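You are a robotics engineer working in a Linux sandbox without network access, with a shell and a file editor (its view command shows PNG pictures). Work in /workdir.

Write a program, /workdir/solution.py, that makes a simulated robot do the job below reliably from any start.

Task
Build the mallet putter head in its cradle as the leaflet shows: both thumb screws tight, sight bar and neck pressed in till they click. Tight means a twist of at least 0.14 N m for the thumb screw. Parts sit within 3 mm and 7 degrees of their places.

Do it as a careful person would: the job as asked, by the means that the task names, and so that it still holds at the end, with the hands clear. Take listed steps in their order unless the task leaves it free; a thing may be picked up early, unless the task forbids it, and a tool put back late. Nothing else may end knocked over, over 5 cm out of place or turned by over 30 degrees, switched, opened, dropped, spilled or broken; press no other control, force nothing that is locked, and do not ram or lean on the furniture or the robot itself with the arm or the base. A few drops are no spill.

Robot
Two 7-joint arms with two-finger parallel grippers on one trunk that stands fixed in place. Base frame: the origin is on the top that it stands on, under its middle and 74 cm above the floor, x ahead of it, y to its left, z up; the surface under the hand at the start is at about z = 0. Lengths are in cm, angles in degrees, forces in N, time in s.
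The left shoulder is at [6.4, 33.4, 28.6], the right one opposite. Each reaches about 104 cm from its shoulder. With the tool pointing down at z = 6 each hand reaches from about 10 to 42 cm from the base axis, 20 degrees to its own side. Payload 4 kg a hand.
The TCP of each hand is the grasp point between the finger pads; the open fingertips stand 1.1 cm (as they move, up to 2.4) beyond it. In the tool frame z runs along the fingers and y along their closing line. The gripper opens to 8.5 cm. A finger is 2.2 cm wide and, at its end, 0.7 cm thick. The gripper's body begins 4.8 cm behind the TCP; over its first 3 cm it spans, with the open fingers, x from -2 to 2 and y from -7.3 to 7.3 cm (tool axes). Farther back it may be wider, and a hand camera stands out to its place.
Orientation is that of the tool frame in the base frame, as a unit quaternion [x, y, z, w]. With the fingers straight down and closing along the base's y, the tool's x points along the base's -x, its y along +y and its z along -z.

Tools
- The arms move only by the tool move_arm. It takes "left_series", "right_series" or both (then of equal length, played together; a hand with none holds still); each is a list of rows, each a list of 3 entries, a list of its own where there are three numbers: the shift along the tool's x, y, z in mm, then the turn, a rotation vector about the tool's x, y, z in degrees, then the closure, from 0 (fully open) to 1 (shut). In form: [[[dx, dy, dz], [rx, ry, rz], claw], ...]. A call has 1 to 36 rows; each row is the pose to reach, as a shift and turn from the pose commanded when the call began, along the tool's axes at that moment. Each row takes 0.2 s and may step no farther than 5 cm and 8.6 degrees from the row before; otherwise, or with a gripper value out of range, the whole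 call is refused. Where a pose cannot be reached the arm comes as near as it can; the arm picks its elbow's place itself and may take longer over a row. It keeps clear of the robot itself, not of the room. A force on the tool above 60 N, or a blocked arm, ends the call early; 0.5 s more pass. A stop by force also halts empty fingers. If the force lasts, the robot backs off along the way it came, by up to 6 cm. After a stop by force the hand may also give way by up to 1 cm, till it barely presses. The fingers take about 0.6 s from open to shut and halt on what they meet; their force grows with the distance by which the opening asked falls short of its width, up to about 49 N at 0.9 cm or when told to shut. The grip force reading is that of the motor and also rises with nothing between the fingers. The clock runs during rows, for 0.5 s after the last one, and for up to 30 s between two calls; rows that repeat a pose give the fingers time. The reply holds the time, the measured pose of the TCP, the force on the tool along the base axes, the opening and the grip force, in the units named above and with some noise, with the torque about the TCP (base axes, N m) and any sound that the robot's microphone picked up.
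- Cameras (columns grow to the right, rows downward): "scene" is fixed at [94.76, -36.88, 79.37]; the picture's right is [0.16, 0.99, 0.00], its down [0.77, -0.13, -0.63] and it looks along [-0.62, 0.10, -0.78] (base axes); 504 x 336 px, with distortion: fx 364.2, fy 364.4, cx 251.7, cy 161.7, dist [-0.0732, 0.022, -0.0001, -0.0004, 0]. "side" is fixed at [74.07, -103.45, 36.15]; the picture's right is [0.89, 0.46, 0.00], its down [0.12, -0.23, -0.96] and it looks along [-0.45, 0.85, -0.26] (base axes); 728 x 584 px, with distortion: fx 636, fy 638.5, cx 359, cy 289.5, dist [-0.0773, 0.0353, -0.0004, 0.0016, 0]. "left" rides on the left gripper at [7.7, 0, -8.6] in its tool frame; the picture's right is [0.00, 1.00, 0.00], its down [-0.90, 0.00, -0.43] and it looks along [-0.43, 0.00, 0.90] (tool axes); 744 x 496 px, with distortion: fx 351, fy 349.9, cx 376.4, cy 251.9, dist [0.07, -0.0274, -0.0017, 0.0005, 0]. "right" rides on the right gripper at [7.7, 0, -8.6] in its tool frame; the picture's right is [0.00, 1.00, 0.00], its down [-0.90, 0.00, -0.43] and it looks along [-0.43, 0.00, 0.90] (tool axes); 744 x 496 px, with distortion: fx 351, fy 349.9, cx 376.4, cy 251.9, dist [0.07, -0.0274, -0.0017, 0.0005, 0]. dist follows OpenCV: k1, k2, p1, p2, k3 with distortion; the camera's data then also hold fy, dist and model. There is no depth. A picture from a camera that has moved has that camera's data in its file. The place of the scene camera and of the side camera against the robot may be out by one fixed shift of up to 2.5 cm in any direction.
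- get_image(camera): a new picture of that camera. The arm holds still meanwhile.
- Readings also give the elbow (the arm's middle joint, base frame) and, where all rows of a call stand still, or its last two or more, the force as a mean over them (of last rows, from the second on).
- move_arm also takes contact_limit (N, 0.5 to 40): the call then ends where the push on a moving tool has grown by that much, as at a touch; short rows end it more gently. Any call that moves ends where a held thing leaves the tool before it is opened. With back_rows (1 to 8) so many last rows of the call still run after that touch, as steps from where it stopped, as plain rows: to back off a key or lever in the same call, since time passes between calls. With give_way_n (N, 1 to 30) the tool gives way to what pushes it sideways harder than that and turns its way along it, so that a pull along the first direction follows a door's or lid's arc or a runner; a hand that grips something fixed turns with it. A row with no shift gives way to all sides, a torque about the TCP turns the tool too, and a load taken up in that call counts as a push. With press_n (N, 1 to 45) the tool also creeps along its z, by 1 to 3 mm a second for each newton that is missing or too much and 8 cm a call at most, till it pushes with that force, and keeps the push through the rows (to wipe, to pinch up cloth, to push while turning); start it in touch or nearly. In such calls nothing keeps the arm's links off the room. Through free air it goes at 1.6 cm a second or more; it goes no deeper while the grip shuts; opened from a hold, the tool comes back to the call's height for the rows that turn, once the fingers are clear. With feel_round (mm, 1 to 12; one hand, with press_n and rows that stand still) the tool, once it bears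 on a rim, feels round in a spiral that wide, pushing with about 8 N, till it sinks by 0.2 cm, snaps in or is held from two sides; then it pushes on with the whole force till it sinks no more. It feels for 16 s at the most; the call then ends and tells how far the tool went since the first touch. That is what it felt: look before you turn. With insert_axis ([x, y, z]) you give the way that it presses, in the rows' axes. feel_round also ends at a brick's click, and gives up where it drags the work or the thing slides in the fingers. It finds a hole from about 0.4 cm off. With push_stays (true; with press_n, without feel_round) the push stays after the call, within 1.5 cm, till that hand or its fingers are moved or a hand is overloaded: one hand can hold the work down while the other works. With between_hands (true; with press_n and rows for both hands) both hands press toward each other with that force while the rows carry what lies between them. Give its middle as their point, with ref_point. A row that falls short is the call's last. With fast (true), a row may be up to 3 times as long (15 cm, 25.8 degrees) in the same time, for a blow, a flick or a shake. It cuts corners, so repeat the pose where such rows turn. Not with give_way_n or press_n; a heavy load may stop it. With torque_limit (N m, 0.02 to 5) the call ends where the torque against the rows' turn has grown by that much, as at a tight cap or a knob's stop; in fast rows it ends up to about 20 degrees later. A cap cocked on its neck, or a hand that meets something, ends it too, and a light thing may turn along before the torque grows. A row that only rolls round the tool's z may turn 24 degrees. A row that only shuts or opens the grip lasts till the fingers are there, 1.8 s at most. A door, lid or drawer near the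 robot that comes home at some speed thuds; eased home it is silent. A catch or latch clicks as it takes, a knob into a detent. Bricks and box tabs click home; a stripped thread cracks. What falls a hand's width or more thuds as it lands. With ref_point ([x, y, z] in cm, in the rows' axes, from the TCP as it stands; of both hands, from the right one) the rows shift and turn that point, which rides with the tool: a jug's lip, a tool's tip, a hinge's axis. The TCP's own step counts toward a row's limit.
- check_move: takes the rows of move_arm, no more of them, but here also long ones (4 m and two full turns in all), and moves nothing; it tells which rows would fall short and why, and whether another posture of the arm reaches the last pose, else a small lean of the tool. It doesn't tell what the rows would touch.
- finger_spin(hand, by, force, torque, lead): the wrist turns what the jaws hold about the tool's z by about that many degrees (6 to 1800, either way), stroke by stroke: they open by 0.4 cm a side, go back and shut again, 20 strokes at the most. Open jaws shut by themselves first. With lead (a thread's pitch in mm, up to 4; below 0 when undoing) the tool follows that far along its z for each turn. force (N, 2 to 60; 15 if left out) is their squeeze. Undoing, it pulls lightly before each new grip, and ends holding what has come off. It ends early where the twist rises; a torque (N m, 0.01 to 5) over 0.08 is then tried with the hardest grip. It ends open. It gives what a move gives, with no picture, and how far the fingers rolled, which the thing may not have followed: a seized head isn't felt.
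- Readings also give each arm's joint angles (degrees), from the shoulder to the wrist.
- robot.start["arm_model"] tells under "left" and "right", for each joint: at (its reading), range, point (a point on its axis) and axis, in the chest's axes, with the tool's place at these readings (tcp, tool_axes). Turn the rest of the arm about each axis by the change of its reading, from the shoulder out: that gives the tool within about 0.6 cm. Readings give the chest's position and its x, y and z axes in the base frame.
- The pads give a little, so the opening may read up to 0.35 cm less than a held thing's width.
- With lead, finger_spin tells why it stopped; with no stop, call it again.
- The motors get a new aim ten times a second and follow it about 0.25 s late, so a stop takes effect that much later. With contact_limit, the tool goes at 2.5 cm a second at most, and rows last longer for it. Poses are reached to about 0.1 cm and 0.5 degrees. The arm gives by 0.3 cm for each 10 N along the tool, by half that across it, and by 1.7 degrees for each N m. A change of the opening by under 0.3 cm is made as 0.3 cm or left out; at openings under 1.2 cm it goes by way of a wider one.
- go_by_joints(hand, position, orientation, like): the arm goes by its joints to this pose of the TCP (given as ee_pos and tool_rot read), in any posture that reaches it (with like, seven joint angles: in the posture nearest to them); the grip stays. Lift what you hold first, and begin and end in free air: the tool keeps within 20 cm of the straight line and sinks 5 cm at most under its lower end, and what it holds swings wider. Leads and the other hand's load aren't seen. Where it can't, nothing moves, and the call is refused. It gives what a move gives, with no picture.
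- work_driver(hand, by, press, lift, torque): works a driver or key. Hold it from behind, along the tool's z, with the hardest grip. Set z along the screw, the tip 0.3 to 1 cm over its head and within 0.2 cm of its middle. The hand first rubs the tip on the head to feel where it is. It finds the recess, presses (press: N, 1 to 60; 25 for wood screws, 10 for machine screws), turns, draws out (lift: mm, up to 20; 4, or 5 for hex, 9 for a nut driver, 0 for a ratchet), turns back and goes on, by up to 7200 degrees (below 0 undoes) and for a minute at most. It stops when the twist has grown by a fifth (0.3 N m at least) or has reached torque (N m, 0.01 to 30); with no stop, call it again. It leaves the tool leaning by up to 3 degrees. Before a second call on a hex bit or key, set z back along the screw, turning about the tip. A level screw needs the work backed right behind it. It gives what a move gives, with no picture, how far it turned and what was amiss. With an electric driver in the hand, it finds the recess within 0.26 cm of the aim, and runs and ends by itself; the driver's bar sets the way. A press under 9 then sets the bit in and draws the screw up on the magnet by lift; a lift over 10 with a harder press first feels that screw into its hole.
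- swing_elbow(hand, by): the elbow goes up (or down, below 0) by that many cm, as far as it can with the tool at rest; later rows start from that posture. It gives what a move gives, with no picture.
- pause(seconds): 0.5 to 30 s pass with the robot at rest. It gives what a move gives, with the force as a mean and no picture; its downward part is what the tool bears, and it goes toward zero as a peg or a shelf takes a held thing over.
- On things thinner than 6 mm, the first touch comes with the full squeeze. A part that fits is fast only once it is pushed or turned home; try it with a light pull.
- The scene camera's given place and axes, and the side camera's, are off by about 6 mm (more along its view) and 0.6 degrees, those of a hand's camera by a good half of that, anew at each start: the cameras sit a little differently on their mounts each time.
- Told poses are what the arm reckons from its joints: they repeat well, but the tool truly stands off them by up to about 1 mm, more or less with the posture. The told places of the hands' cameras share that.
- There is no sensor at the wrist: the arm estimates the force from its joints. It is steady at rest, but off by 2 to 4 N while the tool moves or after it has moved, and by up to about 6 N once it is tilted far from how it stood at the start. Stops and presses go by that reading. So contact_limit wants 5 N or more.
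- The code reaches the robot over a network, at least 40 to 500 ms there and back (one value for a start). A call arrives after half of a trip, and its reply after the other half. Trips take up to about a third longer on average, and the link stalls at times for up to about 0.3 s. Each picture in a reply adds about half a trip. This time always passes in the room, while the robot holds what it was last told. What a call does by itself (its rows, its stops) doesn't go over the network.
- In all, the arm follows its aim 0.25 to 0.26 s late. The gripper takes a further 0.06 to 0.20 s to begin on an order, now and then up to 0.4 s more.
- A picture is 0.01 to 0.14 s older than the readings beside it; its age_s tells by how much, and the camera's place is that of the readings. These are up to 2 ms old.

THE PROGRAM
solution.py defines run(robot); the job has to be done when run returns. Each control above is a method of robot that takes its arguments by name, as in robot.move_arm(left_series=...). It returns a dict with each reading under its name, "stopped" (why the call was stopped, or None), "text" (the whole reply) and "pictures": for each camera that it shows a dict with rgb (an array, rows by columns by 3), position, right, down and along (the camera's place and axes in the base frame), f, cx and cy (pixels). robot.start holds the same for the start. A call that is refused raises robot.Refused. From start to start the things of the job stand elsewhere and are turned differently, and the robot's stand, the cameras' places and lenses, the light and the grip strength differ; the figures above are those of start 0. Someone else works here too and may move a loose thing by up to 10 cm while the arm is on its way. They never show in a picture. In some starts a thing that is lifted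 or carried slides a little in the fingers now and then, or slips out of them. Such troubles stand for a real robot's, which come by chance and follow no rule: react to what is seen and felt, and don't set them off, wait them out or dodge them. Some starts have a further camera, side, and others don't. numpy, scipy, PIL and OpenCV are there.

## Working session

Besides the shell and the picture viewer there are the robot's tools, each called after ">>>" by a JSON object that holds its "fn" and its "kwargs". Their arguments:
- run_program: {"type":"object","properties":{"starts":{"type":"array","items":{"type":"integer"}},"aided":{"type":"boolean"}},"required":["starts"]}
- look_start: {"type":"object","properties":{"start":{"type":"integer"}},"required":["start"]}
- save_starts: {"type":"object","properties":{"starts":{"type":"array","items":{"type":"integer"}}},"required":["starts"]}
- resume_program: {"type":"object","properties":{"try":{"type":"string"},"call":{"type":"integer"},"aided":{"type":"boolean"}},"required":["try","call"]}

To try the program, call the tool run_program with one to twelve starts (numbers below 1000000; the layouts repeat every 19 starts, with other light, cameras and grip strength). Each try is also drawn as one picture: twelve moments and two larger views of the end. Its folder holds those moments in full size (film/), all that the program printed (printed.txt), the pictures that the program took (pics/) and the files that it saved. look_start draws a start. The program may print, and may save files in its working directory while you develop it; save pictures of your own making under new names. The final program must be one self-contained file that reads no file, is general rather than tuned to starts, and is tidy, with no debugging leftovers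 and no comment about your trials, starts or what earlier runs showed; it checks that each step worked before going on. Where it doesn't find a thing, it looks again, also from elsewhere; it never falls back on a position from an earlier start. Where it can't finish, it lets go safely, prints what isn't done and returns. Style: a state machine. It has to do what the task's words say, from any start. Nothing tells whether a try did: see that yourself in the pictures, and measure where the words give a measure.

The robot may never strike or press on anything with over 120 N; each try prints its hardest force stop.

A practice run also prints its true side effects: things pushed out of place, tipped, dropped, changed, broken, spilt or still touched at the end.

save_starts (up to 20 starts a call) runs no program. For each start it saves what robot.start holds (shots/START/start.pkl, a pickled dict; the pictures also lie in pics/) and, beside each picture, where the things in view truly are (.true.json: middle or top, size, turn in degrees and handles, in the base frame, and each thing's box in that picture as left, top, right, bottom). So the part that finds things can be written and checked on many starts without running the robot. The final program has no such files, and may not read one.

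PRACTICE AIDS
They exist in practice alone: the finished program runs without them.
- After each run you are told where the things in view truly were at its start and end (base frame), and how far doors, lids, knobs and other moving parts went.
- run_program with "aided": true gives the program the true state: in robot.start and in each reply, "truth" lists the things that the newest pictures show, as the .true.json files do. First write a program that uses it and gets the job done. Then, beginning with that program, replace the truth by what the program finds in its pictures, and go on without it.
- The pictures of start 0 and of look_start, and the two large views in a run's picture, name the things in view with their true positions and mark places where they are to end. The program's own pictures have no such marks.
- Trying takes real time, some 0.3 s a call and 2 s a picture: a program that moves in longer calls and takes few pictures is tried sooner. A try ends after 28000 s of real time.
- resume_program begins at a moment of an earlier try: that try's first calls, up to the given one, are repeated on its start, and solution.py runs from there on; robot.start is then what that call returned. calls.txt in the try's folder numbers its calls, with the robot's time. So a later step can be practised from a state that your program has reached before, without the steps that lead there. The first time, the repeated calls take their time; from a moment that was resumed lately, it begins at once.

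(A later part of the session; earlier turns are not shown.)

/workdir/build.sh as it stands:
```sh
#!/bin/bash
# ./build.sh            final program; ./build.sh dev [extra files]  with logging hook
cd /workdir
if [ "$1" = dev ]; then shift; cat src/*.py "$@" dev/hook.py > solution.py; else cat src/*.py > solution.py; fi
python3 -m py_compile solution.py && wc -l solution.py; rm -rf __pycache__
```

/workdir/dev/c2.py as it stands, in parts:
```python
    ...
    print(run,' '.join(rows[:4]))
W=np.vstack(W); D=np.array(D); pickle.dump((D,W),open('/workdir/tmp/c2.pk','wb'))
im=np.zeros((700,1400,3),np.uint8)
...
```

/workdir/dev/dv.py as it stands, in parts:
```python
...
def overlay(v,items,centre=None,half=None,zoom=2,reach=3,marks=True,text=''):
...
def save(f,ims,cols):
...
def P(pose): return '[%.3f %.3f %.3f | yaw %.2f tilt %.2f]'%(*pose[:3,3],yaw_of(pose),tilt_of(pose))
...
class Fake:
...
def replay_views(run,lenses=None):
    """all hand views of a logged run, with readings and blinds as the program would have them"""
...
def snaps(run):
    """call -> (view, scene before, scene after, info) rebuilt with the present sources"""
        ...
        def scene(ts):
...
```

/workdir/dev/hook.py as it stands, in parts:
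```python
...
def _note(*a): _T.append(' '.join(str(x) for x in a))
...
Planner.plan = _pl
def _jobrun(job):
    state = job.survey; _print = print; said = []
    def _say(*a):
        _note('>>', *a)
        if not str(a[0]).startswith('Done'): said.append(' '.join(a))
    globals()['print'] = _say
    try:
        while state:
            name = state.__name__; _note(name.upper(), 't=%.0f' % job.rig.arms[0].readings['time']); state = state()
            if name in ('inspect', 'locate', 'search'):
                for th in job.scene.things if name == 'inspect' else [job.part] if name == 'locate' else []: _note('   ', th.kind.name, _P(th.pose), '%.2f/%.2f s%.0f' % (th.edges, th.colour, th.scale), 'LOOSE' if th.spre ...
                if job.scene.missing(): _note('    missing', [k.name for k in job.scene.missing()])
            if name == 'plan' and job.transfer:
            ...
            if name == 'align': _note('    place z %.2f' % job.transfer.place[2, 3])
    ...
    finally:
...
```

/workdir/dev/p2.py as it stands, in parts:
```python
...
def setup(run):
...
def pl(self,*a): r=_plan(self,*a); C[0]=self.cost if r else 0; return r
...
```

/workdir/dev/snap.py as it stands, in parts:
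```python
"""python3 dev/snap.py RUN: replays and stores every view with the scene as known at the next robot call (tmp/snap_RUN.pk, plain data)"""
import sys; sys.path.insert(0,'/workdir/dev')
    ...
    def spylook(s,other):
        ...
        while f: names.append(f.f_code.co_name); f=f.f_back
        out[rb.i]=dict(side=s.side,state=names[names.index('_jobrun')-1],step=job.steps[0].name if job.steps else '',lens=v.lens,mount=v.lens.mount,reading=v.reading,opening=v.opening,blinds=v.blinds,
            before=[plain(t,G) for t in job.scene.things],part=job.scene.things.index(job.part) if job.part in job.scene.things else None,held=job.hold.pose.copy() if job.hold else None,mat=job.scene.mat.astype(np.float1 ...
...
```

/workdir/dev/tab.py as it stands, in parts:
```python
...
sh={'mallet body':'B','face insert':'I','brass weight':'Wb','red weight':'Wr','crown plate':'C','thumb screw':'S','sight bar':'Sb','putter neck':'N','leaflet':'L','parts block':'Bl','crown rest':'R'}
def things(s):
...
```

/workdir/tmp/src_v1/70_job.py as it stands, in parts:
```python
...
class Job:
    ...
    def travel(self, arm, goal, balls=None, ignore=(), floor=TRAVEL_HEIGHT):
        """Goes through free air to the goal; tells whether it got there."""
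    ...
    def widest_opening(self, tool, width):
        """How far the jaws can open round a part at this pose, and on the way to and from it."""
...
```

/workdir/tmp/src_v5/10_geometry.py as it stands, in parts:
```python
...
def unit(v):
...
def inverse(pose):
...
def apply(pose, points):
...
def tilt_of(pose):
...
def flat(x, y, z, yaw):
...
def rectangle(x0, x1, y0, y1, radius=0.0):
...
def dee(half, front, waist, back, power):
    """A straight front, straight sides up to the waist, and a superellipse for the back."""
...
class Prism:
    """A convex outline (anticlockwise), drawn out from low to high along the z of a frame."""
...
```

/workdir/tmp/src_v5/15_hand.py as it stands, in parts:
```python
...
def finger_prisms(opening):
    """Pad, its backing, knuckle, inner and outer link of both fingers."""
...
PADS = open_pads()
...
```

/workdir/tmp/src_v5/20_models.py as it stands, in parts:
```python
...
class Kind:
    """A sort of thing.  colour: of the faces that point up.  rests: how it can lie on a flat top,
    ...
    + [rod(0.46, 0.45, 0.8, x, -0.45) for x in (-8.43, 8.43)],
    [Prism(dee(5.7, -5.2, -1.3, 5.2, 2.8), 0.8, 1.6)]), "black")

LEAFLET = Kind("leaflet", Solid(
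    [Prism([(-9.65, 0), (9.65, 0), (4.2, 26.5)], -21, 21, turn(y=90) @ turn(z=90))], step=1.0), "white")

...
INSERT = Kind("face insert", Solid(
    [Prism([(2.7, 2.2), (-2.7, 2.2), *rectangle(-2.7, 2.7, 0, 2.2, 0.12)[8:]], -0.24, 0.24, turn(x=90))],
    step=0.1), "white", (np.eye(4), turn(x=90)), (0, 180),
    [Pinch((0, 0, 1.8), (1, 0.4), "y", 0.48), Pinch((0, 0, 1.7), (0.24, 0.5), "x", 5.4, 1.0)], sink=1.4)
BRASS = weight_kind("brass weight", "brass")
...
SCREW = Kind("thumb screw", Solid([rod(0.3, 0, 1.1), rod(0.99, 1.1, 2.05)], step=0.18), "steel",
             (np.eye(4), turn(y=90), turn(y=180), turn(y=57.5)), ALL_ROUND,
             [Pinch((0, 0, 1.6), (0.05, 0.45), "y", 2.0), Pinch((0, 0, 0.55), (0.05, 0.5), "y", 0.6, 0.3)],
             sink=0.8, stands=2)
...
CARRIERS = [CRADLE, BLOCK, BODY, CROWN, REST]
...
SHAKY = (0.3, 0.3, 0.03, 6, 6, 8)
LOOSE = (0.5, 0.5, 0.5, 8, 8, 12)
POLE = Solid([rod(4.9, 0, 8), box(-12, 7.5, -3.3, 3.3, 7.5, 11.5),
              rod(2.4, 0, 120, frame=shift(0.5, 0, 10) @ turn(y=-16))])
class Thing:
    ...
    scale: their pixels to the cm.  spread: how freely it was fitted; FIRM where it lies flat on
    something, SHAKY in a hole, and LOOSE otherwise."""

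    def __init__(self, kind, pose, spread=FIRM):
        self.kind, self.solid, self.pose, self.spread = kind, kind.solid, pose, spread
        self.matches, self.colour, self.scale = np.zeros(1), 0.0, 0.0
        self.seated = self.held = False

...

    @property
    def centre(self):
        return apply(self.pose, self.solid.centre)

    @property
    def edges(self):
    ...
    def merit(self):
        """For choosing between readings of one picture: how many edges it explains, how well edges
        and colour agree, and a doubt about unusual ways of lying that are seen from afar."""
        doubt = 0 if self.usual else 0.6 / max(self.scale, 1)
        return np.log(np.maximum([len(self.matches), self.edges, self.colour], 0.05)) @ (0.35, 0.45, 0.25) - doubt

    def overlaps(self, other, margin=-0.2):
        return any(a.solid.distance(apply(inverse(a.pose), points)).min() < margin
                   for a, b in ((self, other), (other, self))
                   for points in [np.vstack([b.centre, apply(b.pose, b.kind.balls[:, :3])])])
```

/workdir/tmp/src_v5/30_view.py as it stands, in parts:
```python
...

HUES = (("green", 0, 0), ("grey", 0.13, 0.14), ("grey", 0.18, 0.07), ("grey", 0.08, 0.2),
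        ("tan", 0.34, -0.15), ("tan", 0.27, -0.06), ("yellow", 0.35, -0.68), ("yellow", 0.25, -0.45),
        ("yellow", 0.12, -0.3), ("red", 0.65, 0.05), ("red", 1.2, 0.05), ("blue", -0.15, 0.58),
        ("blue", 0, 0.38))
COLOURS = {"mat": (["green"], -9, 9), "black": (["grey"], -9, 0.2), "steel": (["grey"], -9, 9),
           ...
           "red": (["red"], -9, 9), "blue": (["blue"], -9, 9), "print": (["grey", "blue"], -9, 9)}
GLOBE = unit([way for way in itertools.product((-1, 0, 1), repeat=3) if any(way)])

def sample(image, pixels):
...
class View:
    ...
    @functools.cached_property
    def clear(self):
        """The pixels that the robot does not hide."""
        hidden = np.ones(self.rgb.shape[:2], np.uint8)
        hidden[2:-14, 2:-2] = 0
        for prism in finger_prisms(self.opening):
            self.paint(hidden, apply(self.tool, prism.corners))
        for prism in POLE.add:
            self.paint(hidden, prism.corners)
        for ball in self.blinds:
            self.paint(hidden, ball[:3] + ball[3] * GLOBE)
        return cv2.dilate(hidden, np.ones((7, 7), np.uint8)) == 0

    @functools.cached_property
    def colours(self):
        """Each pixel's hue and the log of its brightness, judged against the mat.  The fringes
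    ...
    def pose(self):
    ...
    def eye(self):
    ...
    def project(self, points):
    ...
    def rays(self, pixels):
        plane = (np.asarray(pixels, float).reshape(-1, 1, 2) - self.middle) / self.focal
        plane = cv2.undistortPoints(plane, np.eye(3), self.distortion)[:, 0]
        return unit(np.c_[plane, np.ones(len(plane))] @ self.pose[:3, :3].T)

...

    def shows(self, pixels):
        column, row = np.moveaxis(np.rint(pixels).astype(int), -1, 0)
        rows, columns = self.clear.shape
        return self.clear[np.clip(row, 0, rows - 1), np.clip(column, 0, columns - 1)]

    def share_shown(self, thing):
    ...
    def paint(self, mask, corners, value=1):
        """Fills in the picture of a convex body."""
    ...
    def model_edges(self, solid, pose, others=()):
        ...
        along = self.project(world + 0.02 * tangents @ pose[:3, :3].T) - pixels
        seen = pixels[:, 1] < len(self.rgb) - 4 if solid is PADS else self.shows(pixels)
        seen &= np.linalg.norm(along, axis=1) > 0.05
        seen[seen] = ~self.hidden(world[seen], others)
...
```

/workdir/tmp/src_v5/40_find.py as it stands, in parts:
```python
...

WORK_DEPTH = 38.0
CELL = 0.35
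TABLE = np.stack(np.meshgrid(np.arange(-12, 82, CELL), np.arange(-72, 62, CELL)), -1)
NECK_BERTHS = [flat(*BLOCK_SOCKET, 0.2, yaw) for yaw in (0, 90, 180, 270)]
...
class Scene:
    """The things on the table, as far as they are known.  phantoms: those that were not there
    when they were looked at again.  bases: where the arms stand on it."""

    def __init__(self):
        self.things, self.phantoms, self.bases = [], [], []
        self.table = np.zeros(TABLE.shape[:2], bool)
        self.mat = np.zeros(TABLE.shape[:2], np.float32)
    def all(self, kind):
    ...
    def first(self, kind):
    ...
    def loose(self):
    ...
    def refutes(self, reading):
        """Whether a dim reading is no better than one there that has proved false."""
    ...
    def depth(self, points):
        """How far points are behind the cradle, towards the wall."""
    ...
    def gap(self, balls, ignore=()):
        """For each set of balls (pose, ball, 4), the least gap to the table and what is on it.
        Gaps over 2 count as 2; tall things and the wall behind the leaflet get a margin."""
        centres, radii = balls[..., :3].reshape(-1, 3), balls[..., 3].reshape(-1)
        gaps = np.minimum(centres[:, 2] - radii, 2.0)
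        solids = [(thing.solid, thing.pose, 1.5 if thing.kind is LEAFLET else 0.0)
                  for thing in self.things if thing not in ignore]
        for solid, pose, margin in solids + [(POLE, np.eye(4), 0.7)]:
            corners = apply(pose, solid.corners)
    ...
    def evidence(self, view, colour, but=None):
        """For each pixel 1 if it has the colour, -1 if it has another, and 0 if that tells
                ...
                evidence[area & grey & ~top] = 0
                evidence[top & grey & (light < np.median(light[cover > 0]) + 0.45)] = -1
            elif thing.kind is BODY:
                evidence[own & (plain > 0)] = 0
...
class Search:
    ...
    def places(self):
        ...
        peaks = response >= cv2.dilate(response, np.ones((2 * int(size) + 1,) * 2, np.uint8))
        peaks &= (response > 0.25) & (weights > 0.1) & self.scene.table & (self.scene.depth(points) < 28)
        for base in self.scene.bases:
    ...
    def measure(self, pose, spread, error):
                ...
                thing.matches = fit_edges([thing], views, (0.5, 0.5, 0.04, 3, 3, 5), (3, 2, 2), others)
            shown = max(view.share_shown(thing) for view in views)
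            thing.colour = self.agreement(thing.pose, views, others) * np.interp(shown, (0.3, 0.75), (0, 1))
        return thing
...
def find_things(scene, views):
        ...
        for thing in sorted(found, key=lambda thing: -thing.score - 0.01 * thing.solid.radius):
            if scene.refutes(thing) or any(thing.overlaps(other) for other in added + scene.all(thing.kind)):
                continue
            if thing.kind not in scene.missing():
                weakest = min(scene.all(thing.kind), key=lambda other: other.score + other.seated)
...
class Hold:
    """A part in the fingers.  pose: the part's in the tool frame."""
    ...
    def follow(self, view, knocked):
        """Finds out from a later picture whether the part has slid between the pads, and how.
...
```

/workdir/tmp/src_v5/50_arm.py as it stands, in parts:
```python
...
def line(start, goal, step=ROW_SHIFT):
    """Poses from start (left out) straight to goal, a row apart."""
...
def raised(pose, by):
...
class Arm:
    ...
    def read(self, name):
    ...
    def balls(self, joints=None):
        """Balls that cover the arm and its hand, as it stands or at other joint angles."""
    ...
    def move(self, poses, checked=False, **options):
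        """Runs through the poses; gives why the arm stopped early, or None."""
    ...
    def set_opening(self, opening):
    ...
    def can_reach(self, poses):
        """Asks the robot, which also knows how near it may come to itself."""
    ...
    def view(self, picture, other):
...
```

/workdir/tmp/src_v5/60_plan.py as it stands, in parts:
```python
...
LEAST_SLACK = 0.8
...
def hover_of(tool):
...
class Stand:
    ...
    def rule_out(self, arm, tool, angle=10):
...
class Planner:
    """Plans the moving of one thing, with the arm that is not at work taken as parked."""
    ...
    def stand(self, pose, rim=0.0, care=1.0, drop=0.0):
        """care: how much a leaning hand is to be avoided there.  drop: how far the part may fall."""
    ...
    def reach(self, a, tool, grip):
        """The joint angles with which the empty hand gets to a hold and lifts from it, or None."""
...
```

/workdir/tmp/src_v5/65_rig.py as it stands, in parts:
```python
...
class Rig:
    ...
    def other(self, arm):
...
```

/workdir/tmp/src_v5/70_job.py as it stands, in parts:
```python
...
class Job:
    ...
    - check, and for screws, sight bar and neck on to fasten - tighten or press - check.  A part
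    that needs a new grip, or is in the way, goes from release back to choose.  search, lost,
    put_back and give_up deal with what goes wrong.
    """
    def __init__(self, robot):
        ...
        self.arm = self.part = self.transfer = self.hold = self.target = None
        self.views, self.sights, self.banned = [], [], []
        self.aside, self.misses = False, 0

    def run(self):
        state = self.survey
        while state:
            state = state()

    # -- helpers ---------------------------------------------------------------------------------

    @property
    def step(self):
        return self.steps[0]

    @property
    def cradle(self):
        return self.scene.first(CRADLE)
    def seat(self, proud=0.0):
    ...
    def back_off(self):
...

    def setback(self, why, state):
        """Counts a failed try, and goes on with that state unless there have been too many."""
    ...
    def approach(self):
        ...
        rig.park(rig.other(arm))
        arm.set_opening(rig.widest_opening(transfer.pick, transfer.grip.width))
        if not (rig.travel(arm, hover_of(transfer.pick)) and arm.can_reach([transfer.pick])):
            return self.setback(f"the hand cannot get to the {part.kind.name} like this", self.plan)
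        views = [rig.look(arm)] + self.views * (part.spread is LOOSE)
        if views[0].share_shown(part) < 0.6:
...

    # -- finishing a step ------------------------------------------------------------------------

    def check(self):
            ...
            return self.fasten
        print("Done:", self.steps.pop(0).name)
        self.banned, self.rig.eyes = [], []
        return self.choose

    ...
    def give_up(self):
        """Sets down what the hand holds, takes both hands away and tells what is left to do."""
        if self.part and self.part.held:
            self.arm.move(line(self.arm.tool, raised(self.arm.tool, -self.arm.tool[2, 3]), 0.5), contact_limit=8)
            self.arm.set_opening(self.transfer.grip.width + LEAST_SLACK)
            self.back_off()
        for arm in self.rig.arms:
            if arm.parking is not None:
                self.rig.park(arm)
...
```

```bash
cd /workdir && export OMP_NUM_THREADS=1 OPENBLAS_NUM_THREADS=1 && cat tmp/s1.txt && dev/e5.sh 013_start38 012_start22 012_start24 012_start26 011_start27 009_start23 010_start30 010_start23 && cat > tmp/ed.py <<'EOF'
import sys
def sub(f,a,b,n=1):
    p='/workdir/'+(f if '/' in f else 'src/'+f); s=open(p).read()
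    assert s.count(a)>=1,(f,a); assert n!=1 or s.count(a)==1,(f,a,s.count(a))
    open(p,'w').write(s.replace(a,b))
EOF
cat > tmp/a.py <<'EOF'
import sys; sys.path.insert(0,'/workdir/tmp')
from ed import sub
sub('30_view.py','''HUES = (("green", 0, 0), ("grey", 0.13, 0.14), ("grey", 0.18, 0.07), ("grey", 0.08, 0.2),
        ("tan", 0.34, -0.15), ("tan", 0.27, -0.06), ("yellow", 0.35, -0.68), ("yellow", 0.25, -0.45),
        ("yellow", 0.12, -0.3), ("red", 0.65, 0.05), ("red", 1.2, 0.05), ("blue", -0.15, 0.58),
        ("blue", 0, 0.38))''','''HUES = (("green", 0, 0), ("grey", 0.13, 0.14), ("grey", 0.18, 0.07), ("grey", 0.08, 0.2),
        ("grey", 0.23, 0.02), ("tan", 0.34, -0.15), ("tan", 0.33, -0.08), ("tan", 0.25, -0.11),
        ("yellow", 0.35, -0.68), ("yellow", 0.25, -0.45), ("yellow", 0.12, -0.3), ("red", 0.65, 0.05),
        ("red", 1.2, 0.05), ("blue", -0.15, 0.58), ("blue", 0, 0.38))''')
sub('30_view.py','''    def clear(self):
        """The pixels that the robot does not hide."""
        hidden = np.ones(self.rgb.shape[:2], np.uint8)
        hidden[2:-14, 2:-2] = 0
        for prism in finger_prisms(self.opening):
            self.paint(hidden, apply(self.tool, prism.corners))
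        for prism in POLE.add:
            self.paint(hidden, prism.corners)
        for ball in self.blinds:
            self.paint(hidden, ball[:3] + ball[3] * GLOBE)
        return cv2.dilate(hidden, np.ones((7, 7), np.uint8)) == 0
''','''    def free(self):
        """For each pixel, how far the camera sees before the robot may be in the way."""
        blinds = [(0.0, apply(self.tool, prism.corners)) for prism in finger_prisms(self.opening)]
        blinds += [(prism.distance(self.eye), prism.corners) for prism in POLE.add]
        blinds += [(np.linalg.norm(ball[:3] - self.eye) - ball[3], ball[:3] + ball[3] * GLOBE)
                   for ball in self.blinds]
        free = np.full(self.rgb.shape[:2], HORIZON, np.float32)
        for distance, corners in sorted(blinds, key=lambda blind: -blind[0]):
            self.paint(free, corners, float(distance))
        free[:2] = free[-14:] = free[:, :2] = free[:, -2:] = 0
        return cv2.erode(free, np.ones((7, 7), np.uint8))

    @functools.cached_property
    def clear(self):
        """The pixels that show nothing of the robot."""
        return self.free >= HORIZON
''')
sub('30_view.py','''GLOBE = unit(''','''HORIZON = 1000.0
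GLOBE = unit(''')
sub('30_view.py','''        plane = cv2.undistortPoints(plane, np.eye(3), self.distortion)[:, 0]
        return unit(np.c_[plane, np.ones(len(plane))] @ self.pose[:3, :3].T)''','''        if len(plane):
            plane = cv2.undistortPoints(plane, np.eye(3), self.distortion)
        return unit(np.c_[plane[:, 0], np.ones(len(plane))] @ self.pose[:3, :3].T)''')
sub('30_view.py','''    def shows(self, pixels):
        column, row = np.moveaxis(np.rint(pixels).astype(int), -1, 0)
        rows, columns = self.clear.shape
        return self.clear[np.clip(row, 0, rows - 1), np.clip(column, 0, columns - 1)]
''','''    def shows(self, pixels, distances=HORIZON):
        column, row = np.moveaxis(np.rint(pixels).astype(int), -1, 0)
        rows, columns = self.free.shape
        return self.free[np.clip(row, 0, rows - 1), np.clip(column, 0, columns - 1)] >= distances
''')
sub('30_view.py','''        seen = pixels[:, 1] < len(self.rgb) - 4 if solid is PADS else self.shows(pixels)
''','''        if solid is PADS:
            seen = pixels[:, 1] < len(self.rgb) - 4
        else:
            seen = self.shows(pixels, np.linalg.norm(world - self.eye, axis=1))
''')
sub('20_models.py','''    def overlaps(self, other, margin=-0.2):
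        return any(a.solid.distance(apply(inverse(a.pose), points)).min() < margin
                   for a, b in ((self, other), (other, self))
                   for points in [np.vstack([b.centre, apply(b.pose, b.kind.balls[:, :3])])])''','''    def gap(self, other):
        """How far it is from another thing; below zero where they cut into each other."""
        return min(a.solid.distance(apply(inverse(a.pose) @ b.pose, points)).min()
                   for a, b in ((self, other), (other, self))
                   for points in [np.vstack([b.solid.centre, b.solid.edges()[0][:, 0]])])

    def overlaps(self, other, margin=-0.2):
        return self.gap(other) < margin''')
sub('20_models.py','''        self.matches, self.colour, self.scale = np.zeros(1), 0.0, 0.0
''','''        self.matches, self.colour, self.scale, self.footing = np.zeros(1), 0.0, 0.0, 0.0
''')
sub('20_models.py','''    something, SHAKY in a hole, and LOOSE otherwise."""''','''    something, SHAKY in a hole, and LOOSE otherwise.  footing: how far it seemed to float or be sunk."""''')
sub('20_models.py','''        and colour agree, and a doubt about unusual ways of lying that are seen from afar."""
        doubt = 0 if self.usual else 0.6 / max(self.scale, 1)
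''','''        and colour agree, and doubts about its footing and unusual ways of lying seen from afar."""
        doubt = 0.5 * np.clip(self.footing - 0.12, 0, 0.25) + (0 if self.usual else 0.6 / max(self.scale, 1))
''')
sub('40_find.py','''            shown = max(view.share_shown(thing) for view in views)
''','''            if self.kind not in CARRIERS:
                thing.footing = abs(min([apply(thing.pose, thing.solid.corners)[:, 2].min()] + [
                    thing.gap(other) for other in others if other.seated or other.kind in CARRIERS]))
            shown = max(view.share_shown(thing) for view in views)
''')
EOF
python3 tmp/a.py && echo ---- && dev/e5.sh 013_start47 013_start49 013_start40 013_start50 013_start45 && dev/e5.sh 013_start38 012_start22 012_start24 012_start26 011_start27 009_start23 010_start30 010_start23
```

```text
013_start45 62 views; replayed to 411 of 412
013_start38 81 views; replayed to 550 of 551
013_start38 
012_start24 
011_start27 #14 FALSE I 0.40/0.51 s12 | #14 FALSE S 0.45/0.46 s12 | #30 FALSE S 0.39/0.53 s17 | #343 FALSE Wb 0.44/0.58 s13 | #428 Wb d0.4 t97/90 0.70/0.92
010_start30 #82 Wb d0.4 t0/0 0.72/0.69 | #98 Wb d0.5 t0/0 0.62/0.65
bad 7 of 146 Wb e0.66 c0.88 s0.76/0.61 B e0.86 c0.94 s0.90/0.89 I e0.93 c0.86 s0.84/0.77 Wr e0.71 c0.90 s0.80/0.66 C e0.83 c0.94 s0.88/0.86 S e0.79 c0.82 s0.79/0.56 N e0.65 c0.86 s0.76/0.54 Sb e0.91 c0.88 s0.89/0.83
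012_start22 #407 Sb d0.1 t19/28 0.92/0.87
012_start26 #214 FALSE I 0.68/0.64 s8 | #233 FALSE I 0.77/0.40 s14 | #249 FALSE I 0.44/0.51 s13 | #261 FALSE I 0.73/0.67 s13 | #265 FALSE I 0.87/0.63 s13 | #269 I d24.4 t0/27 0.91/0.56
009_start23 
010_start23 #103 Wb d6.7 t179/0 0.62/0.50 | #107 Wb d6.7 t179/0 0.66/0.45 | #111 Wb d6.8 t179/0 0.66/0.48 | #115 Wb d6.8 t179/0 0.67/0.47 | #119 Wb d6.8 t179/0 0.64/0.46 | #123 Wb d6.7 t179/0 0.65/0.45 | #127 Wb d6.7 t179/0 0.66/0.43 | #131 Wb d6.7 t179/0 0.66/0.51 | #135 Wb d6.7 t179/0 0.66/0.43 | #139 Wb d6.7 t179/0 0.64/0.50 | #143 Wb d6.7 t179/0 0.65/0.44 | #147 Wb d6.7 t179/0 0.65/0.49 | #151 Wb d6.7 t179/0 0.65/0.41 | #155 Wb d6.8 t179/0 0.67/0.51
bad 21 of 128 Wb e0.68 c0.88 s0.75/0.67 S e0.90 c0.78 s0.82/0.57 Sb e0.87 c0.87 s0.87/0.87 Wr e0.71 c0.90 s0.80/0.75 B e0.81 c0.95 s0.88/0.87 I e0.89 c0.93 s0.91/0.81 C e0.73 c0.89 s0.81/0.77 N e0.67 c0.84 s0.75/0.71
----
013_start47 #113 LOST I | #125 I d1.2 t0/90 0.67/0.64 | #135 FALSE I 0.51/0.40 s7
013_start40 
013_start45 #51 LOST Wb
bad 4 of 88 Wb e0.71 c0.85 s0.77/0.59 Wr e0.71 c0.90 s0.79/0.71 B e0.85 c0.95 s0.90/0.88 I e0.82 c0.87 s0.82/0.75 Sb e0.91 c0.87 s0.87/0.74 C e0.80 c0.95 s0.87/0.77 S e0.84 c0.84 s0.82/0.78 N e0.74 c0.91 s0.82/0.79
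013_start49 
013_start50 
bad 0 of 54 Wb e0.68 c0.84 s0.74/0.64 B e0.83 c0.95 s0.89/0.86 I e0.93 c0.85 s0.87/0.84 N e0.67 c0.87 s0.76/0.72 Wr e0.74 c0.88 s0.82/0.76 S e0.78 c0.81 s0.77/0.69 C e0.79 c0.94 s0.86/0.85 Sb e0.97 c0.88 s0.92/0.79
013_start38 
012_start24 
011_start27 #14 FALSE S 0.45/0.46 s12 | #30 FALSE S 0.39/0.53 s17 | #428 Wb d0.4 t97/90 0.70/0.92
010_start30 #98 Wb d0.5 t0/0 0.62/0.65
bad 4 of 146 Wb e0.67 c0.88 s0.75/0.62 B e0.86 c0.94 s0.90/0.89 I e0.93 c0.92 s0.94/0.81 Wr e0.71 c0.90 s0.80/0.66 C e0.83 c0.94 s0.88/0.86 S e0.79 c0.82 s0.79/0.66 N e0.65 c0.88 s0.76/0.54 Sb e0.91 c0.88 s0.89/0.83
012_start22 #407 Sb d0.1 t19/28 0.92/0.87
012_start26 #214 FALSE I 0.68/0.64 s8 | #233 FALSE I 0.77/0.40 s14 | #249 FALSE I 0.44/0.51 s13 | #261 FALSE I 0.73/0.67 s13 | #265 FALSE I 0.87/0.63 s13 | #269 I d24.4 t0/27 0.91/0.56
009_start23 
010_start23 #103 Wb d6.7 t179/0 0.62/0.49 | #107 Wb d6.7 t179/0 0.66/0.45 | #111 Wb d6.8 t179/0 0.66/0.41 | #115 Wb d6.8 t179/0 0.67/0.44 | #119 Wb d6.8 t179/0 0.64/0.45 | #123 Wb d6.7 t179/0 0.65/0.43 | #127 Wb d6.7 t179/0 0.66/0.44 | #131 Wb d6.7 t179/0 0.66/0.50 | #135 Wb d6.7 t179/0 0.66/0.43 | #139 Wb d6.7 t179/0 0.64/0.49 | #143 Wb d6.7 t179/0 0.65/0.43 | #147 Wb d6.7 t179/0 0.65/0.47 | #151 Wb d6.7 t179/0 0.65/0.41 | #155 Wb d6.8 t179/0 0.67/0.49
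bad 21 of 128 Wb e0.68 c0.88 s0.75/0.68 S e0.90 c0.78 s0.82/0.62 Sb e0.87 c0.87 s0.87/0.87 Wr e0.71 c0.90 s0.80/0.75 B e0.81 c0.95 s0.88/0.87 I e0.89 c0.92 s0.90/0.81 C e0.73 c0.89 s0.81/0.77 N e0.67 c0.84 s0.75/0.71
```

```bash
cd /workdir && export OMP_NUM_THREADS=1 OPENBLAS_NUM_THREADS=1 && cat dev/x3.py && cat > tmp/a.py <<'EOF'
import sys; sys.path.insert(0,'/workdir/dev')
from dv import *
ims=[]
for run,c,kind in (('010_start23',103,BRASS),('010_start23',131,BRASS),('013_start47',113,INSERT),('013_start47',125,INSERT)):
    S,get=snaps(run); v,sc,_=get(c); t=sc.things[S[c]['part']]
    ims.append(overlay(v,[(t.solid,t.pose)],t.centre,70,2.5))
    keep=v.rgb; ev=sc.evidence(v,kind.colour,t); v.rgb=np.dstack([(ev*100+120).astype(np.uint8)]*3); ims.append(overlay(v,[],t.centre,70,2.5)); v.rgb=keep
    print(run,c,P(t.pose),[(u['name'],u['centre']) for u in v.truth if np.linalg.norm(t.centre-u.get('centre',99))<8])
save('tmp/x.png',ims,4)
EOF
python3 tmp/a.py
```

```text
"""python3 dev/x3.py RUN:call:KIND ...  shows all hypotheses of examine near the true things of that kind"""
import sys; sys.path.insert(0,'/workdir/dev')
from dv import *
ims=[]
for a in sys.argv[1:]:
    run,c,k=a.split(':')[:3]; S,get=snaps(run); v,sc,_=get(int(c)); kind=globals()[k]
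    point=v.on_plane([v.middle+(0,-20)],1)[0]
    for u in [u for u in v.truth if u['name']==kind.name and v.scale(u["centre"])>11 and v.shows(v.project(np.array(u["centre"])))]:
        but=min(sc.all(kind),key=lambda t:np.linalg.norm(t.centre-u['centre']),default=None)
        if but and np.linalg.norm(but.centre-u['centre'])>2.5: but=None
        se=Search(sc,kind,[v],but); R=[]; m=se.measure
        def mm(*a): t=m(*a); R.append(t); return t
        se.measure=mm; best=se.examine(np.array(u['centre'][:2]))
        print(a,u['centre'],u['tilt'],' | '.join('%st%d z%.2f d%.1f %.2f/%.2f n%d m%.2f'%('*'*(t is best),tilt_of(t.pose),t.centre[2],np.linalg.norm(t.centre-u['centre']),t.edges,t.colour,len(t.matches),t.merit) for t in R))
        R=R or [best]; true=min(R,key=lambda t:np.linalg.norm(t.centre-u['centre'])+abs(tilt_of(t.pose)-u['tilt'])/30)
        h=int(v.scale(u['centre'])*kind.solid.radius*1.5); z=125/h
        ims+=[show(v,[],z,u['centre'],h),show(v,[best],z,u['centre'],h),show(v,[true],z,u['centre'],h)]
save('tmp/x.png',ims,6)
010_start23 103 [29.557 -25.046 3.651 | yaw -179.30 tilt 180.00] [('mallet body', [35.8, -20.8, 2.1]), ('face insert', [32.4, -24.1, 2.3]), ('brass weight', [31.6, -19.1, 2.3]), ('brass weight', [31.9, -19.3, 4.5]), ('thumb screw', [28.8, -25.9, 1.0])]
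010_start23 131 [29.161 -25.287 3.749 | yaw -174.94 tilt 180.00] [('face insert', [32.4, -24.1, 2.3]), ('brass weight', [31.6, -19.1, 2.3]), ('brass weight', [31.9, -19.3, 4.5]), ('thumb screw', [28.8, -25.9, 1.0])]
013_start47 113 [25.154 1.233 1.838 | yaw -90.46 tilt 90.00] [('mallet body', [30.4, 0.0, 2.1]), ('face insert', [24.1, 1.2, 1.8]), ('brass weight', [22.5, 3.3, 1.1])]
013_start47 125 [22.972 1.295 1.847 | yaw 86.65 tilt 90.00] [('mallet body', [30.4, 0.0, 2.1]), ('face insert', [24.1, 1.2, 1.8]), ('brass weight', [22.5, 3.3, 1.1])]
```

View /workdir/tmp/x.png

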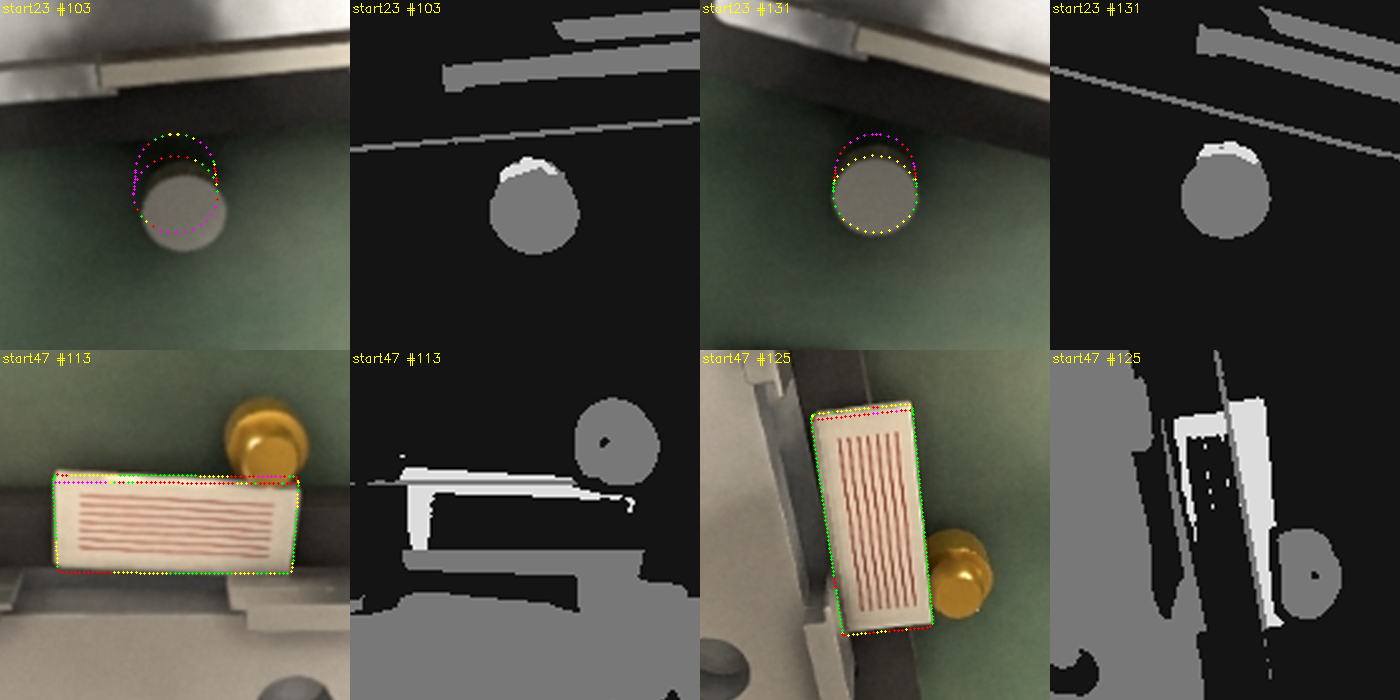

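```bash
cd /workdir && export OMP_NUM_THREADS=1 OPENBLAS_NUM_THREADS=1 && cat > tmp/a.py <<'EOF'
import sys; sys.path.insert(0,'/workdir/tmp')
from ed import sub
sub('40_find.py','''                evidence[top & grey & (light < np.median(light[cover > 0]) + 0.45)] = -1
''','''                evidence[top & grey & (light < view.typical_light(apply(thing.pose, CRADLE_RIM)) + 0.5)] = -1
''')
sub('30_view.py','''    @property
    def tool(self):
        return self.told @ inverse(self.lens.mount)
''','''    def typical_light(self, points):
        pixels = self.project(points)
        pixels = pixels[self.shows(pixels)]
        return np.median(sample(self.colours[1], pixels)) if len(pixels) else np.inf

    @property
    def tool(self):
        return self.told @ inverse(self.lens.mount)
''')
sub('20_models.py','''LEAFLET = Kind(''','''CRADLE_RIM = [(x, y, 1.6) for x, y in rectangle(-6.5, 6.5, -6, 6, 3.5)]

LEAFLET = Kind(''')
sub('20_models.py','''[Prism(dee(5.7, -5.2, -1.3, 5.2, 2.8), 0.8, 1.6)]), "black")

CRADLE_RIM = [(x, y, 1.6) for x, y in rectangle(-6.5, 6.5, -6, 6, 3.5)]
''','''[Prism(dee(5.7, -5.2, -1.3, 5.2, 2.8), 0.8, 1.6)]), "black")
CRADLE_RIM = [(x, y, 1.6) for t in np.linspace(-6, 6, 9) for x, y in ((t, 6), (t, -6), (6.5, t), (-6.5, t))]
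''')
sub('40_find.py','''            if scene.refutes(thing) or any(thing.overlaps(other) for other in added + scene.all(thing.kind)):
                continue
''','''            rivals = added + scene.all(thing.kind) + [other for other in scene.loose() if other.score > thing.score
                                                      and other.kind not in CARRIERS and thing.kind not in CARRIERS]
            if scene.refutes(thing) or any(thing.overlaps(other) for other in rivals):
                continue
''')
sub('70_job.py','''        arm.set_opening(rig.widest_opening(transfer.pick, transfer.grip.width))
        if not (rig.travel(arm, hover_of(transfer.pick)) and arm.can_reach([transfer.pick])):
            return self.setback(f"the hand cannot get to the {part.kind.name} like this", self.plan)
''','''        arm.set_opening(transfer.grip.width + LEAST_SLACK)
        if not (rig.travel(arm, hover_of(transfer.pick)) and arm.can_reach([transfer.pick])):
            return self.setback(f"the hand cannot get to the {part.kind.name} like this", self.plan)
        arm.set_opening(rig.widest_opening(transfer.pick, transfer.grip.width))
''')
EOF
python3 tmp/a.py && dev/e5.sh 013_start47 013_start49 013_start40 013_start50 013_start45 013_start38 012_start22 012_start24 012_start26 011_start27 009_start23 010_start30 | cut -c1-400; cat dev/d1.sh; dev/d1.sh
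```

```text
013_start47 #135 FALSE I 0.51/0.40 s7
013_start40 
013_start45 #51 LOST Wb
012_start22 #407 Sb d0.1 t19/28 0.92/0.87
012_start26 #214 FALSE I 0.68/0.64 s8 | #233 FALSE I 0.77/0.40 s14 | #249 FALSE I 0.44/0.51 s13 | #261 FALSE I 0.73/0.67 s13 | #265 FALSE I 0.87/0.63 s13 | #269 I d24.4 t0/27 0.91/0.56
009_start23 
bad 9 of 170 Wb e0.70 c0.87 s0.76/0.59 Wr e0.71 c0.90 s0.80/0.71 B e0.84 c0.95 s0.89/0.87 I e0.82 c0.88 s0.82/0.74 Sb e0.90 c0.87 s0.87/0.74 C e0.74 c0.89 s0.81/0.77 S e0.86 c0.83 s0.86/0.62 N e0.70 c0.91 s0.79/0.71
013_start49 
013_start50 
013_start38 
012_start24 
011_start27 #14 FALSE S 0.45/0.46 s12 | #30 FALSE S 0.39/0.53 s17 | #428 Wb d0.4 t97/90 0.70/0.92
010_start30 #98 Wb d0.5 t0/0 0.62/0.65
bad 4 of 200 Wb e0.67 c0.88 s0.75/0.62 B e0.86 c0.94 s0.90/0.86 I e0.93 c0.89 s0.89/0.81 N e0.65 c0.88 s0.76/0.54 Wr e0.72 c0.90 s0.80/0.66 S e0.78 c0.81 s0.78/0.66 C e0.82 c0.94 s0.88/0.85 Sb e0.91 c0.88 s0.89/0.79
cd /workdir; export OMP_NUM_THREADS=1 OPENBLAS_NUM_THREADS=1; (python3 dev/d1.py 19 20 21 22 23 > tmp/o1.txt & python3 dev/d1.py 24 26 27 30 31 > tmp/o2.txt; wait; cat tmp/o1.txt tmp/o2.txt | python3 -c "
import sys
for l in sys.stdin:
    p=l.strip().split(' | '); print(p[0][:p[0].index(']')+1],[x for x in p[1:] if 'L ' not in x and ('!!' in x or min(map(float,x.split()[1].split('/')))<.5 and 'Cr' not in x)])")
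19 cal 1s find 5s MISSING [] []
20 cal 1s find 5s MISSING ['face insert'] ['N 0.85/0.43 d0.1 t90/90']
21 cal 1s find 5s MISSING [] []
22 cal 1s find 5s MISSING [] []
23 cal 1s find 4s MISSING [] []
24 cal 1s find 4s MISSING ['crown rest'] []
26 cal 1s find 5s MISSING ['sight bar'] []
27 cal 1s find 4s MISSING [] ['!!Wb 0.60/0.54 d0.4 t0/90']
30 cal 1s find 5s MISSING [] ['!!Wb 0.39/0.48 d0.4 t90/0']
31 cal 1s find 4s MISSING [] []
```

```bash
cd /workdir && export OMP_NUM_THREADS=1 OPENBLAS_NUM_THREADS=1 && cat > tmp/a.py <<'EOF'
import sys; sys.path.insert(0,'/workdir/tmp')
from ed import sub
sub('40_find.py','''(self.scene.depth(points) < 28)''','''(self.scene.depth(points) < 32)''')
sub('40_find.py','''    when they were looked at again.  bases: where the arms stand on it."""

    def __init__(self):
        self.things, self.phantoms, self.bases = [], [], []
''','''    when they were looked at again.  bases: where the arms stand on it.  margin: how far to keep
    from the leaflet."""

    def __init__(self):
        self.things, self.phantoms, self.bases, self.margin = [], [], [], WIDE_MARGIN
''')
sub('40_find.py','''WORK_DEPTH = 38.0
''','''WORK_DEPTH = 38.0
WIDE_MARGIN, NARROW_MARGIN = 1.5, 0.3
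''')
sub('40_find.py','''1.5 if thing.kind is LEAFLET else 0.0)''','''self.margin * (thing.kind is LEAFLET))''')
sub('40_find.py','''[(POLE, np.eye(4), 0.7)]''','''[(POLE, np.eye(4), self.margin / 2)]''')
sub('40_find.py','''how far to keep
    from the leaflet."""''','''how far to keep
    from tall things."""''')
sub('40_find.py','''Gaps over 2 count as 2; tall things and the wall behind the leaflet get a margin."""''','''Gaps over 2 count as 2.  The wall behind the leaflet counts as well."""''')
sub('70_job.py','''        self.banned = []
        self.step.tries += 2
''','''        self.banned, self.scene.margin = [], NARROW_MARGIN
        self.step.tries += 2
''')
sub('70_job.py','''        print("Done:", self.steps.pop(0).name)
        self.banned, self.rig.eyes = [], []
''','''        print("Done:", self.steps.pop(0).name)
        self.banned, self.rig.eyes, scene.margin = [], [], WIDE_MARGIN
''')
sub('70_job.py','''        state = self.survey
        while state:
            state = state()
''','''        state = self.survey
        while state:
            state = self.advance(state)

    def advance(self, state):
        try:
            return state()
        except (ArithmeticError, LookupError, TypeError, ValueError, cv2.error) as fault:
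            if state in (self.survey, self.finish, self.give_up):
                raise
            return self.setback(f"no result from {state.__name__} ({fault!r})", self.recover)
''')
sub('70_job.py','''    def setback(self, why, state):''','''    def free_hand(self):
        """Sets down what the hand holds right where it is, opens the jaws and draws them back."""
        arm, part = self.arm, self.part
        if part and part.held:
            arm.move(line(arm.tool, raised(arm.tool, -arm.tool[2, 3]), 0.5), contact_limit=8)
            part.pose, part.held, part.scale = arm.tool @ self.hold.pose, False, 0.0
        if arm and not arm.parked:
            arm.set_opening(max(arm.asked, arm.opening + LEAST_SLACK))
            self.back_off()

    def setback(self, why, state):''')
sub('70_job.py','''        if self.part and self.part.held:
            self.arm.move(line(self.arm.tool, raised(self.arm.tool, -self.arm.tool[2, 3]), 0.5), contact_limit=8)
            self.arm.set_opening(self.transfer.grip.width + LEAST_SLACK)
            self.back_off()
        for arm in self.rig.arms:
            if arm.parking''','''        self.free_hand()
        for arm in self.rig.arms:
            if arm.parking''')
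sub('70_job.py','''    # -- finishing a step ---''','''    def recover(self):
        """Begins the step anew with an empty hand, from a look at the part's seat."""
        self.free_hand()
        return self.check

    # -- finishing a step ---''')
sub('70_job.py','''search, lost,
    put_back and give_up deal''','''search, lost,
    put_back, recover and give_up deal''')
sub('dev/hook.py','''state = state()
''','''state = job.advance(_traced(state))
''')
sub('dev/hook.py','''def _jobrun(job):''','''def _traced(state):
    if state.__name__ in ('survey', 'finish', 'give_up'): return state
    def f():
        try: return state()
        except Exception as e:
            if type(e).__name__ != 'End': _note('FAULT', _tb.format_exc()[-1200:])
            raise
    f.__name__ = state.__name__; return f
def _jobrun(job):''')
sub('dev/snap.py','''state=names[names.index('_jobrun')-1]''','''state=[n for n in names[:names.index('_jobrun')] if n not in('f','advance')][-1]''')
EOF
python3 tmp/a.py && cat > dev/p4.py <<'EOF'
"""can a part be taken after it has been moved by up to 10 cm?"""
import sys; sys.path.insert(0,'/workdir/dev')
from p2 import *
from tab import sh
rng=np.random.default_rng(int(sys.argv[1]))
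for run in sys.argv[2:]:
    job,f=setup(f'008_start{run}'); sc=job.scene; out=[]; n=0; t0=time.time()
    for part in sc.loose():
        home=part.pose
        for k in range(3):
            for _ in range(50):
                a=rng.uniform(0,6.28); xy=apply(home,part.solid.centre)[:2]+rng.uniform(5,10)*np.array([np.cos(a),np.sin(a)])
                part.pose=flat(*xy,0,rng.uniform(0,360))@part.kind.rests[rng.integers(min(2,len(part.kind.rests)))]
                cell=((xy-TABLE[0,0])/CELL).astype(int)
                if sc.table[cell[1],cell[0]] and all(part.gap(o)>1 for o in sc.things if o is not part) and min(np.linalg.norm(xy-b[:2]) for b in sc.bases+[np.zeros(2)])>6+part.solid.radius: break
            else: continue
            n+=1; res=''
            for m in (1.5,.3):
                sc.margin=m; pl=Planner(sc,job.rig.arms,part,[],[o for o in sc.loose() if o is not part]); st=pl.stand(part.pose); ok=False
                for _ in range(60):
                    a,i,g=np.unravel_index(np.argmin(st.costs),st.costs.shape)
                    if np.isinf(st.costs[a,i,g]): break
                    if pl.reach(a,st.tools[i,g],pl.grips[g]) is not None: ok=True; break
                    st.rule_out(a,st.tools[i,g])
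                if ok: break
                res+='x'
            if res: out.append('%s%s t%d (%.0f,%.0f) leaf%.1f'%(res,sh[part.kind.name],tilt_of(part.pose),*xy,part.gap(sc.first(LEAFLET))))
        part.pose=home
    print(run,n,'%.0fs'%(time.time()-t0),' | '.join(out),flush=True)
EOF
(timeout 550 python3 dev/p4.py 1 19 20 21 22 23 > tmp/p2a.txt 2>&1 & timeout 550 python3 dev/p4.py 2 24 26 27 30 31 > tmp/p2b.txt 2>&1; wait); cat tmp/p2a.txt tmp/p2b.txt
```

```text
19 33 22s 
20 33 1s 
21 33 1s xxI t90 (39,-42) leaf3.1 | xxN t90 (45,-16) leaf1.1
22 33 1s xI t90 (41,-24) leaf2.6 | xS t90 (44,2) leaf1.2
23 33 2s 
24 33 22s xI t90 (47,-18) leaf1.1
26 30 1s 
27 30 1s 
30 33 2s 
31 33 2s 
```

```bash
cd /workdir && export OMP_NUM_THREADS=1 OPENBLAS_NUM_THREADS=1 && cat > tmp/a.py <<'EOF'
import sys; sys.path.insert(0,'/workdir/tmp')
from ed import sub
sub('70_job.py','''        self.banned, self.rig.eyes, scene.margin = [], [], WIDE_MARGIN
''','''        self.part, self.banned, self.rig.eyes, scene.margin = None, [], [], WIDE_MARGIN
''')
sys.path.insert(0,'/workdir/dev')
from dv import *
vs={v.call:v for v in replay_views('013_start45')}
S,get=snaps('013_start45'); v0,sc,_=get(404); v=vs[411]; v.lens=v0.lens
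t=min(sc.all(SCREW),key=lambda t:t.centre[0]); pose=inverse(v.tool)@t.pose
h=Hold(SCREW,pose,v,[]); print(len(h.imprint.points),P(pose),P(h.pose)); h.follow(v,False); print(P(h.pose))
v.free[:]=0
h=Hold(SCREW,pose,v,[]); print(len(h.imprint.points)); h.follow(v,True); print(P(h.pose))
EOF
python3 tmp/a.py; ./build.sh dev; grep -h "follow" runs/013_*/trace.txt | awk '{print $2,$4,$6,$7,$8,$9,$10,$11}' | grep -v "0.00 .0.00 .0.00|.0.0 .0.0" ; grep -c "contact_limit': 8} .*STOP" runs/013_*/trace.txt; grep -h "feel_round" runs/013_*/trace.txt | cut -c1-250; grep -h -A0 "bears" runs/013_*/trace.txt | awk '{print $2}' | sort | tr '\n' ' '
```

```text
43 [1.381 -0.017 3.375 | yaw -0.04 tilt 150.02] [1.367 -0.016 3.373 | yaw -0.04 tilt 149.62]
[1.367 -0.016 3.373 | yaw -0.04 tilt 149.62]
0
[1.381 -0.017 3.375 | yaw -0.04 tilt 150.02]
2517 solution.py
n320 31.1 221.9 (+0.11 -0.00 +0.37|-0.4 +2.4 -0.1)
n362 100.0 243.8 (-0.18 -0.03 +0.22|+0.5 -4.4 -1.5)
n54 30.3 37.5 (-0.26 -0.00 +0.16|+0.1 +2.1 -0.0)
n54 36.1 39.9 (+0.23 -0.00 -0.25|+0.3 -0.1 +0.6)
n35 22.6 31.6 (-0.00 -0.00 +0.13|+0.2 -0.2 -0.0)
n61 38.2 44.7 (-0.07 +0.00 +0.05|+0.0 -2.0 -0.0)
n297 100.2 184.3 (-0.06 +0.00 +0.15|+0.5 -4.1 +0.1)
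n32 3.6 30.6 (-0.01 -0.00 +0.23|-0.1 -0.7 +0.0)
n32 5.2 30.1 (+0.00 +0.00 +0.53|-0.1 -0.4 +0.0)
n415 121.5 305.7 (+0.13 +0.02 +0.15|-0.4 +2.8 -1.5)
n336 90.3 217.4 (-0.16 -0.01 +0.44|+0.7 -3.6 -0.1)
n72 10.0 17.9 (+0.11 -0.00 +0.04|+0.4 +0.2 -0.3)
n316 57.0 190.7 (+0.19 +0.01 +0.64|-0.1 +3.8 -0.1)
runs/013_start38/trace.txt:1
runs/013_start40/trace.txt:3
runs/013_start45/trace.txt:0
runs/013_start47/trace.txt:1
runs/013_start49/trace.txt:0
runs/013_start50/trace.txt:1
   #528 move_arm {'press_n': 12, 'feel_round': 3} z9.51 F [-0.5, 0.7, 1.8] o 1.28 STOP the right tool went since the first touch: [0.05, 0.23, -1.8] stopped in row 3 (right hand): it sank and bears again, or is held from two sides; the commanded pose
                                                                                 0.12 0.28 0.37 0.39 0.41 0.42 0.43 0.44 0.45 0.46 0.47 0.52 0.54 0.54 0.54 0.55 0.56 0.56 0.57 0.58 0.58 0.58 0.58 0.59 0.59 0.62 0.63 0.63 0.64 0.65 0.65 0.67 0.67 0.68 0.69 0.71 0.71 0.71 0.71 0.72 0.72 0.72 0.73 0.73 0.73 0.74 0.75 0.75 0.76 0.77 0.77 0.79 0.80 0.81 0.81 0.81 0.82 0.83 0.83 0.85 0.85 0.86 0.86 0.87 0.88 0.89 0.89 0.90 0.91 0.94 0.94 0.95 0.96 0.96 0.96 0.97 0.98 0.98 0.98 0.99 0.99 move_arm 
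```

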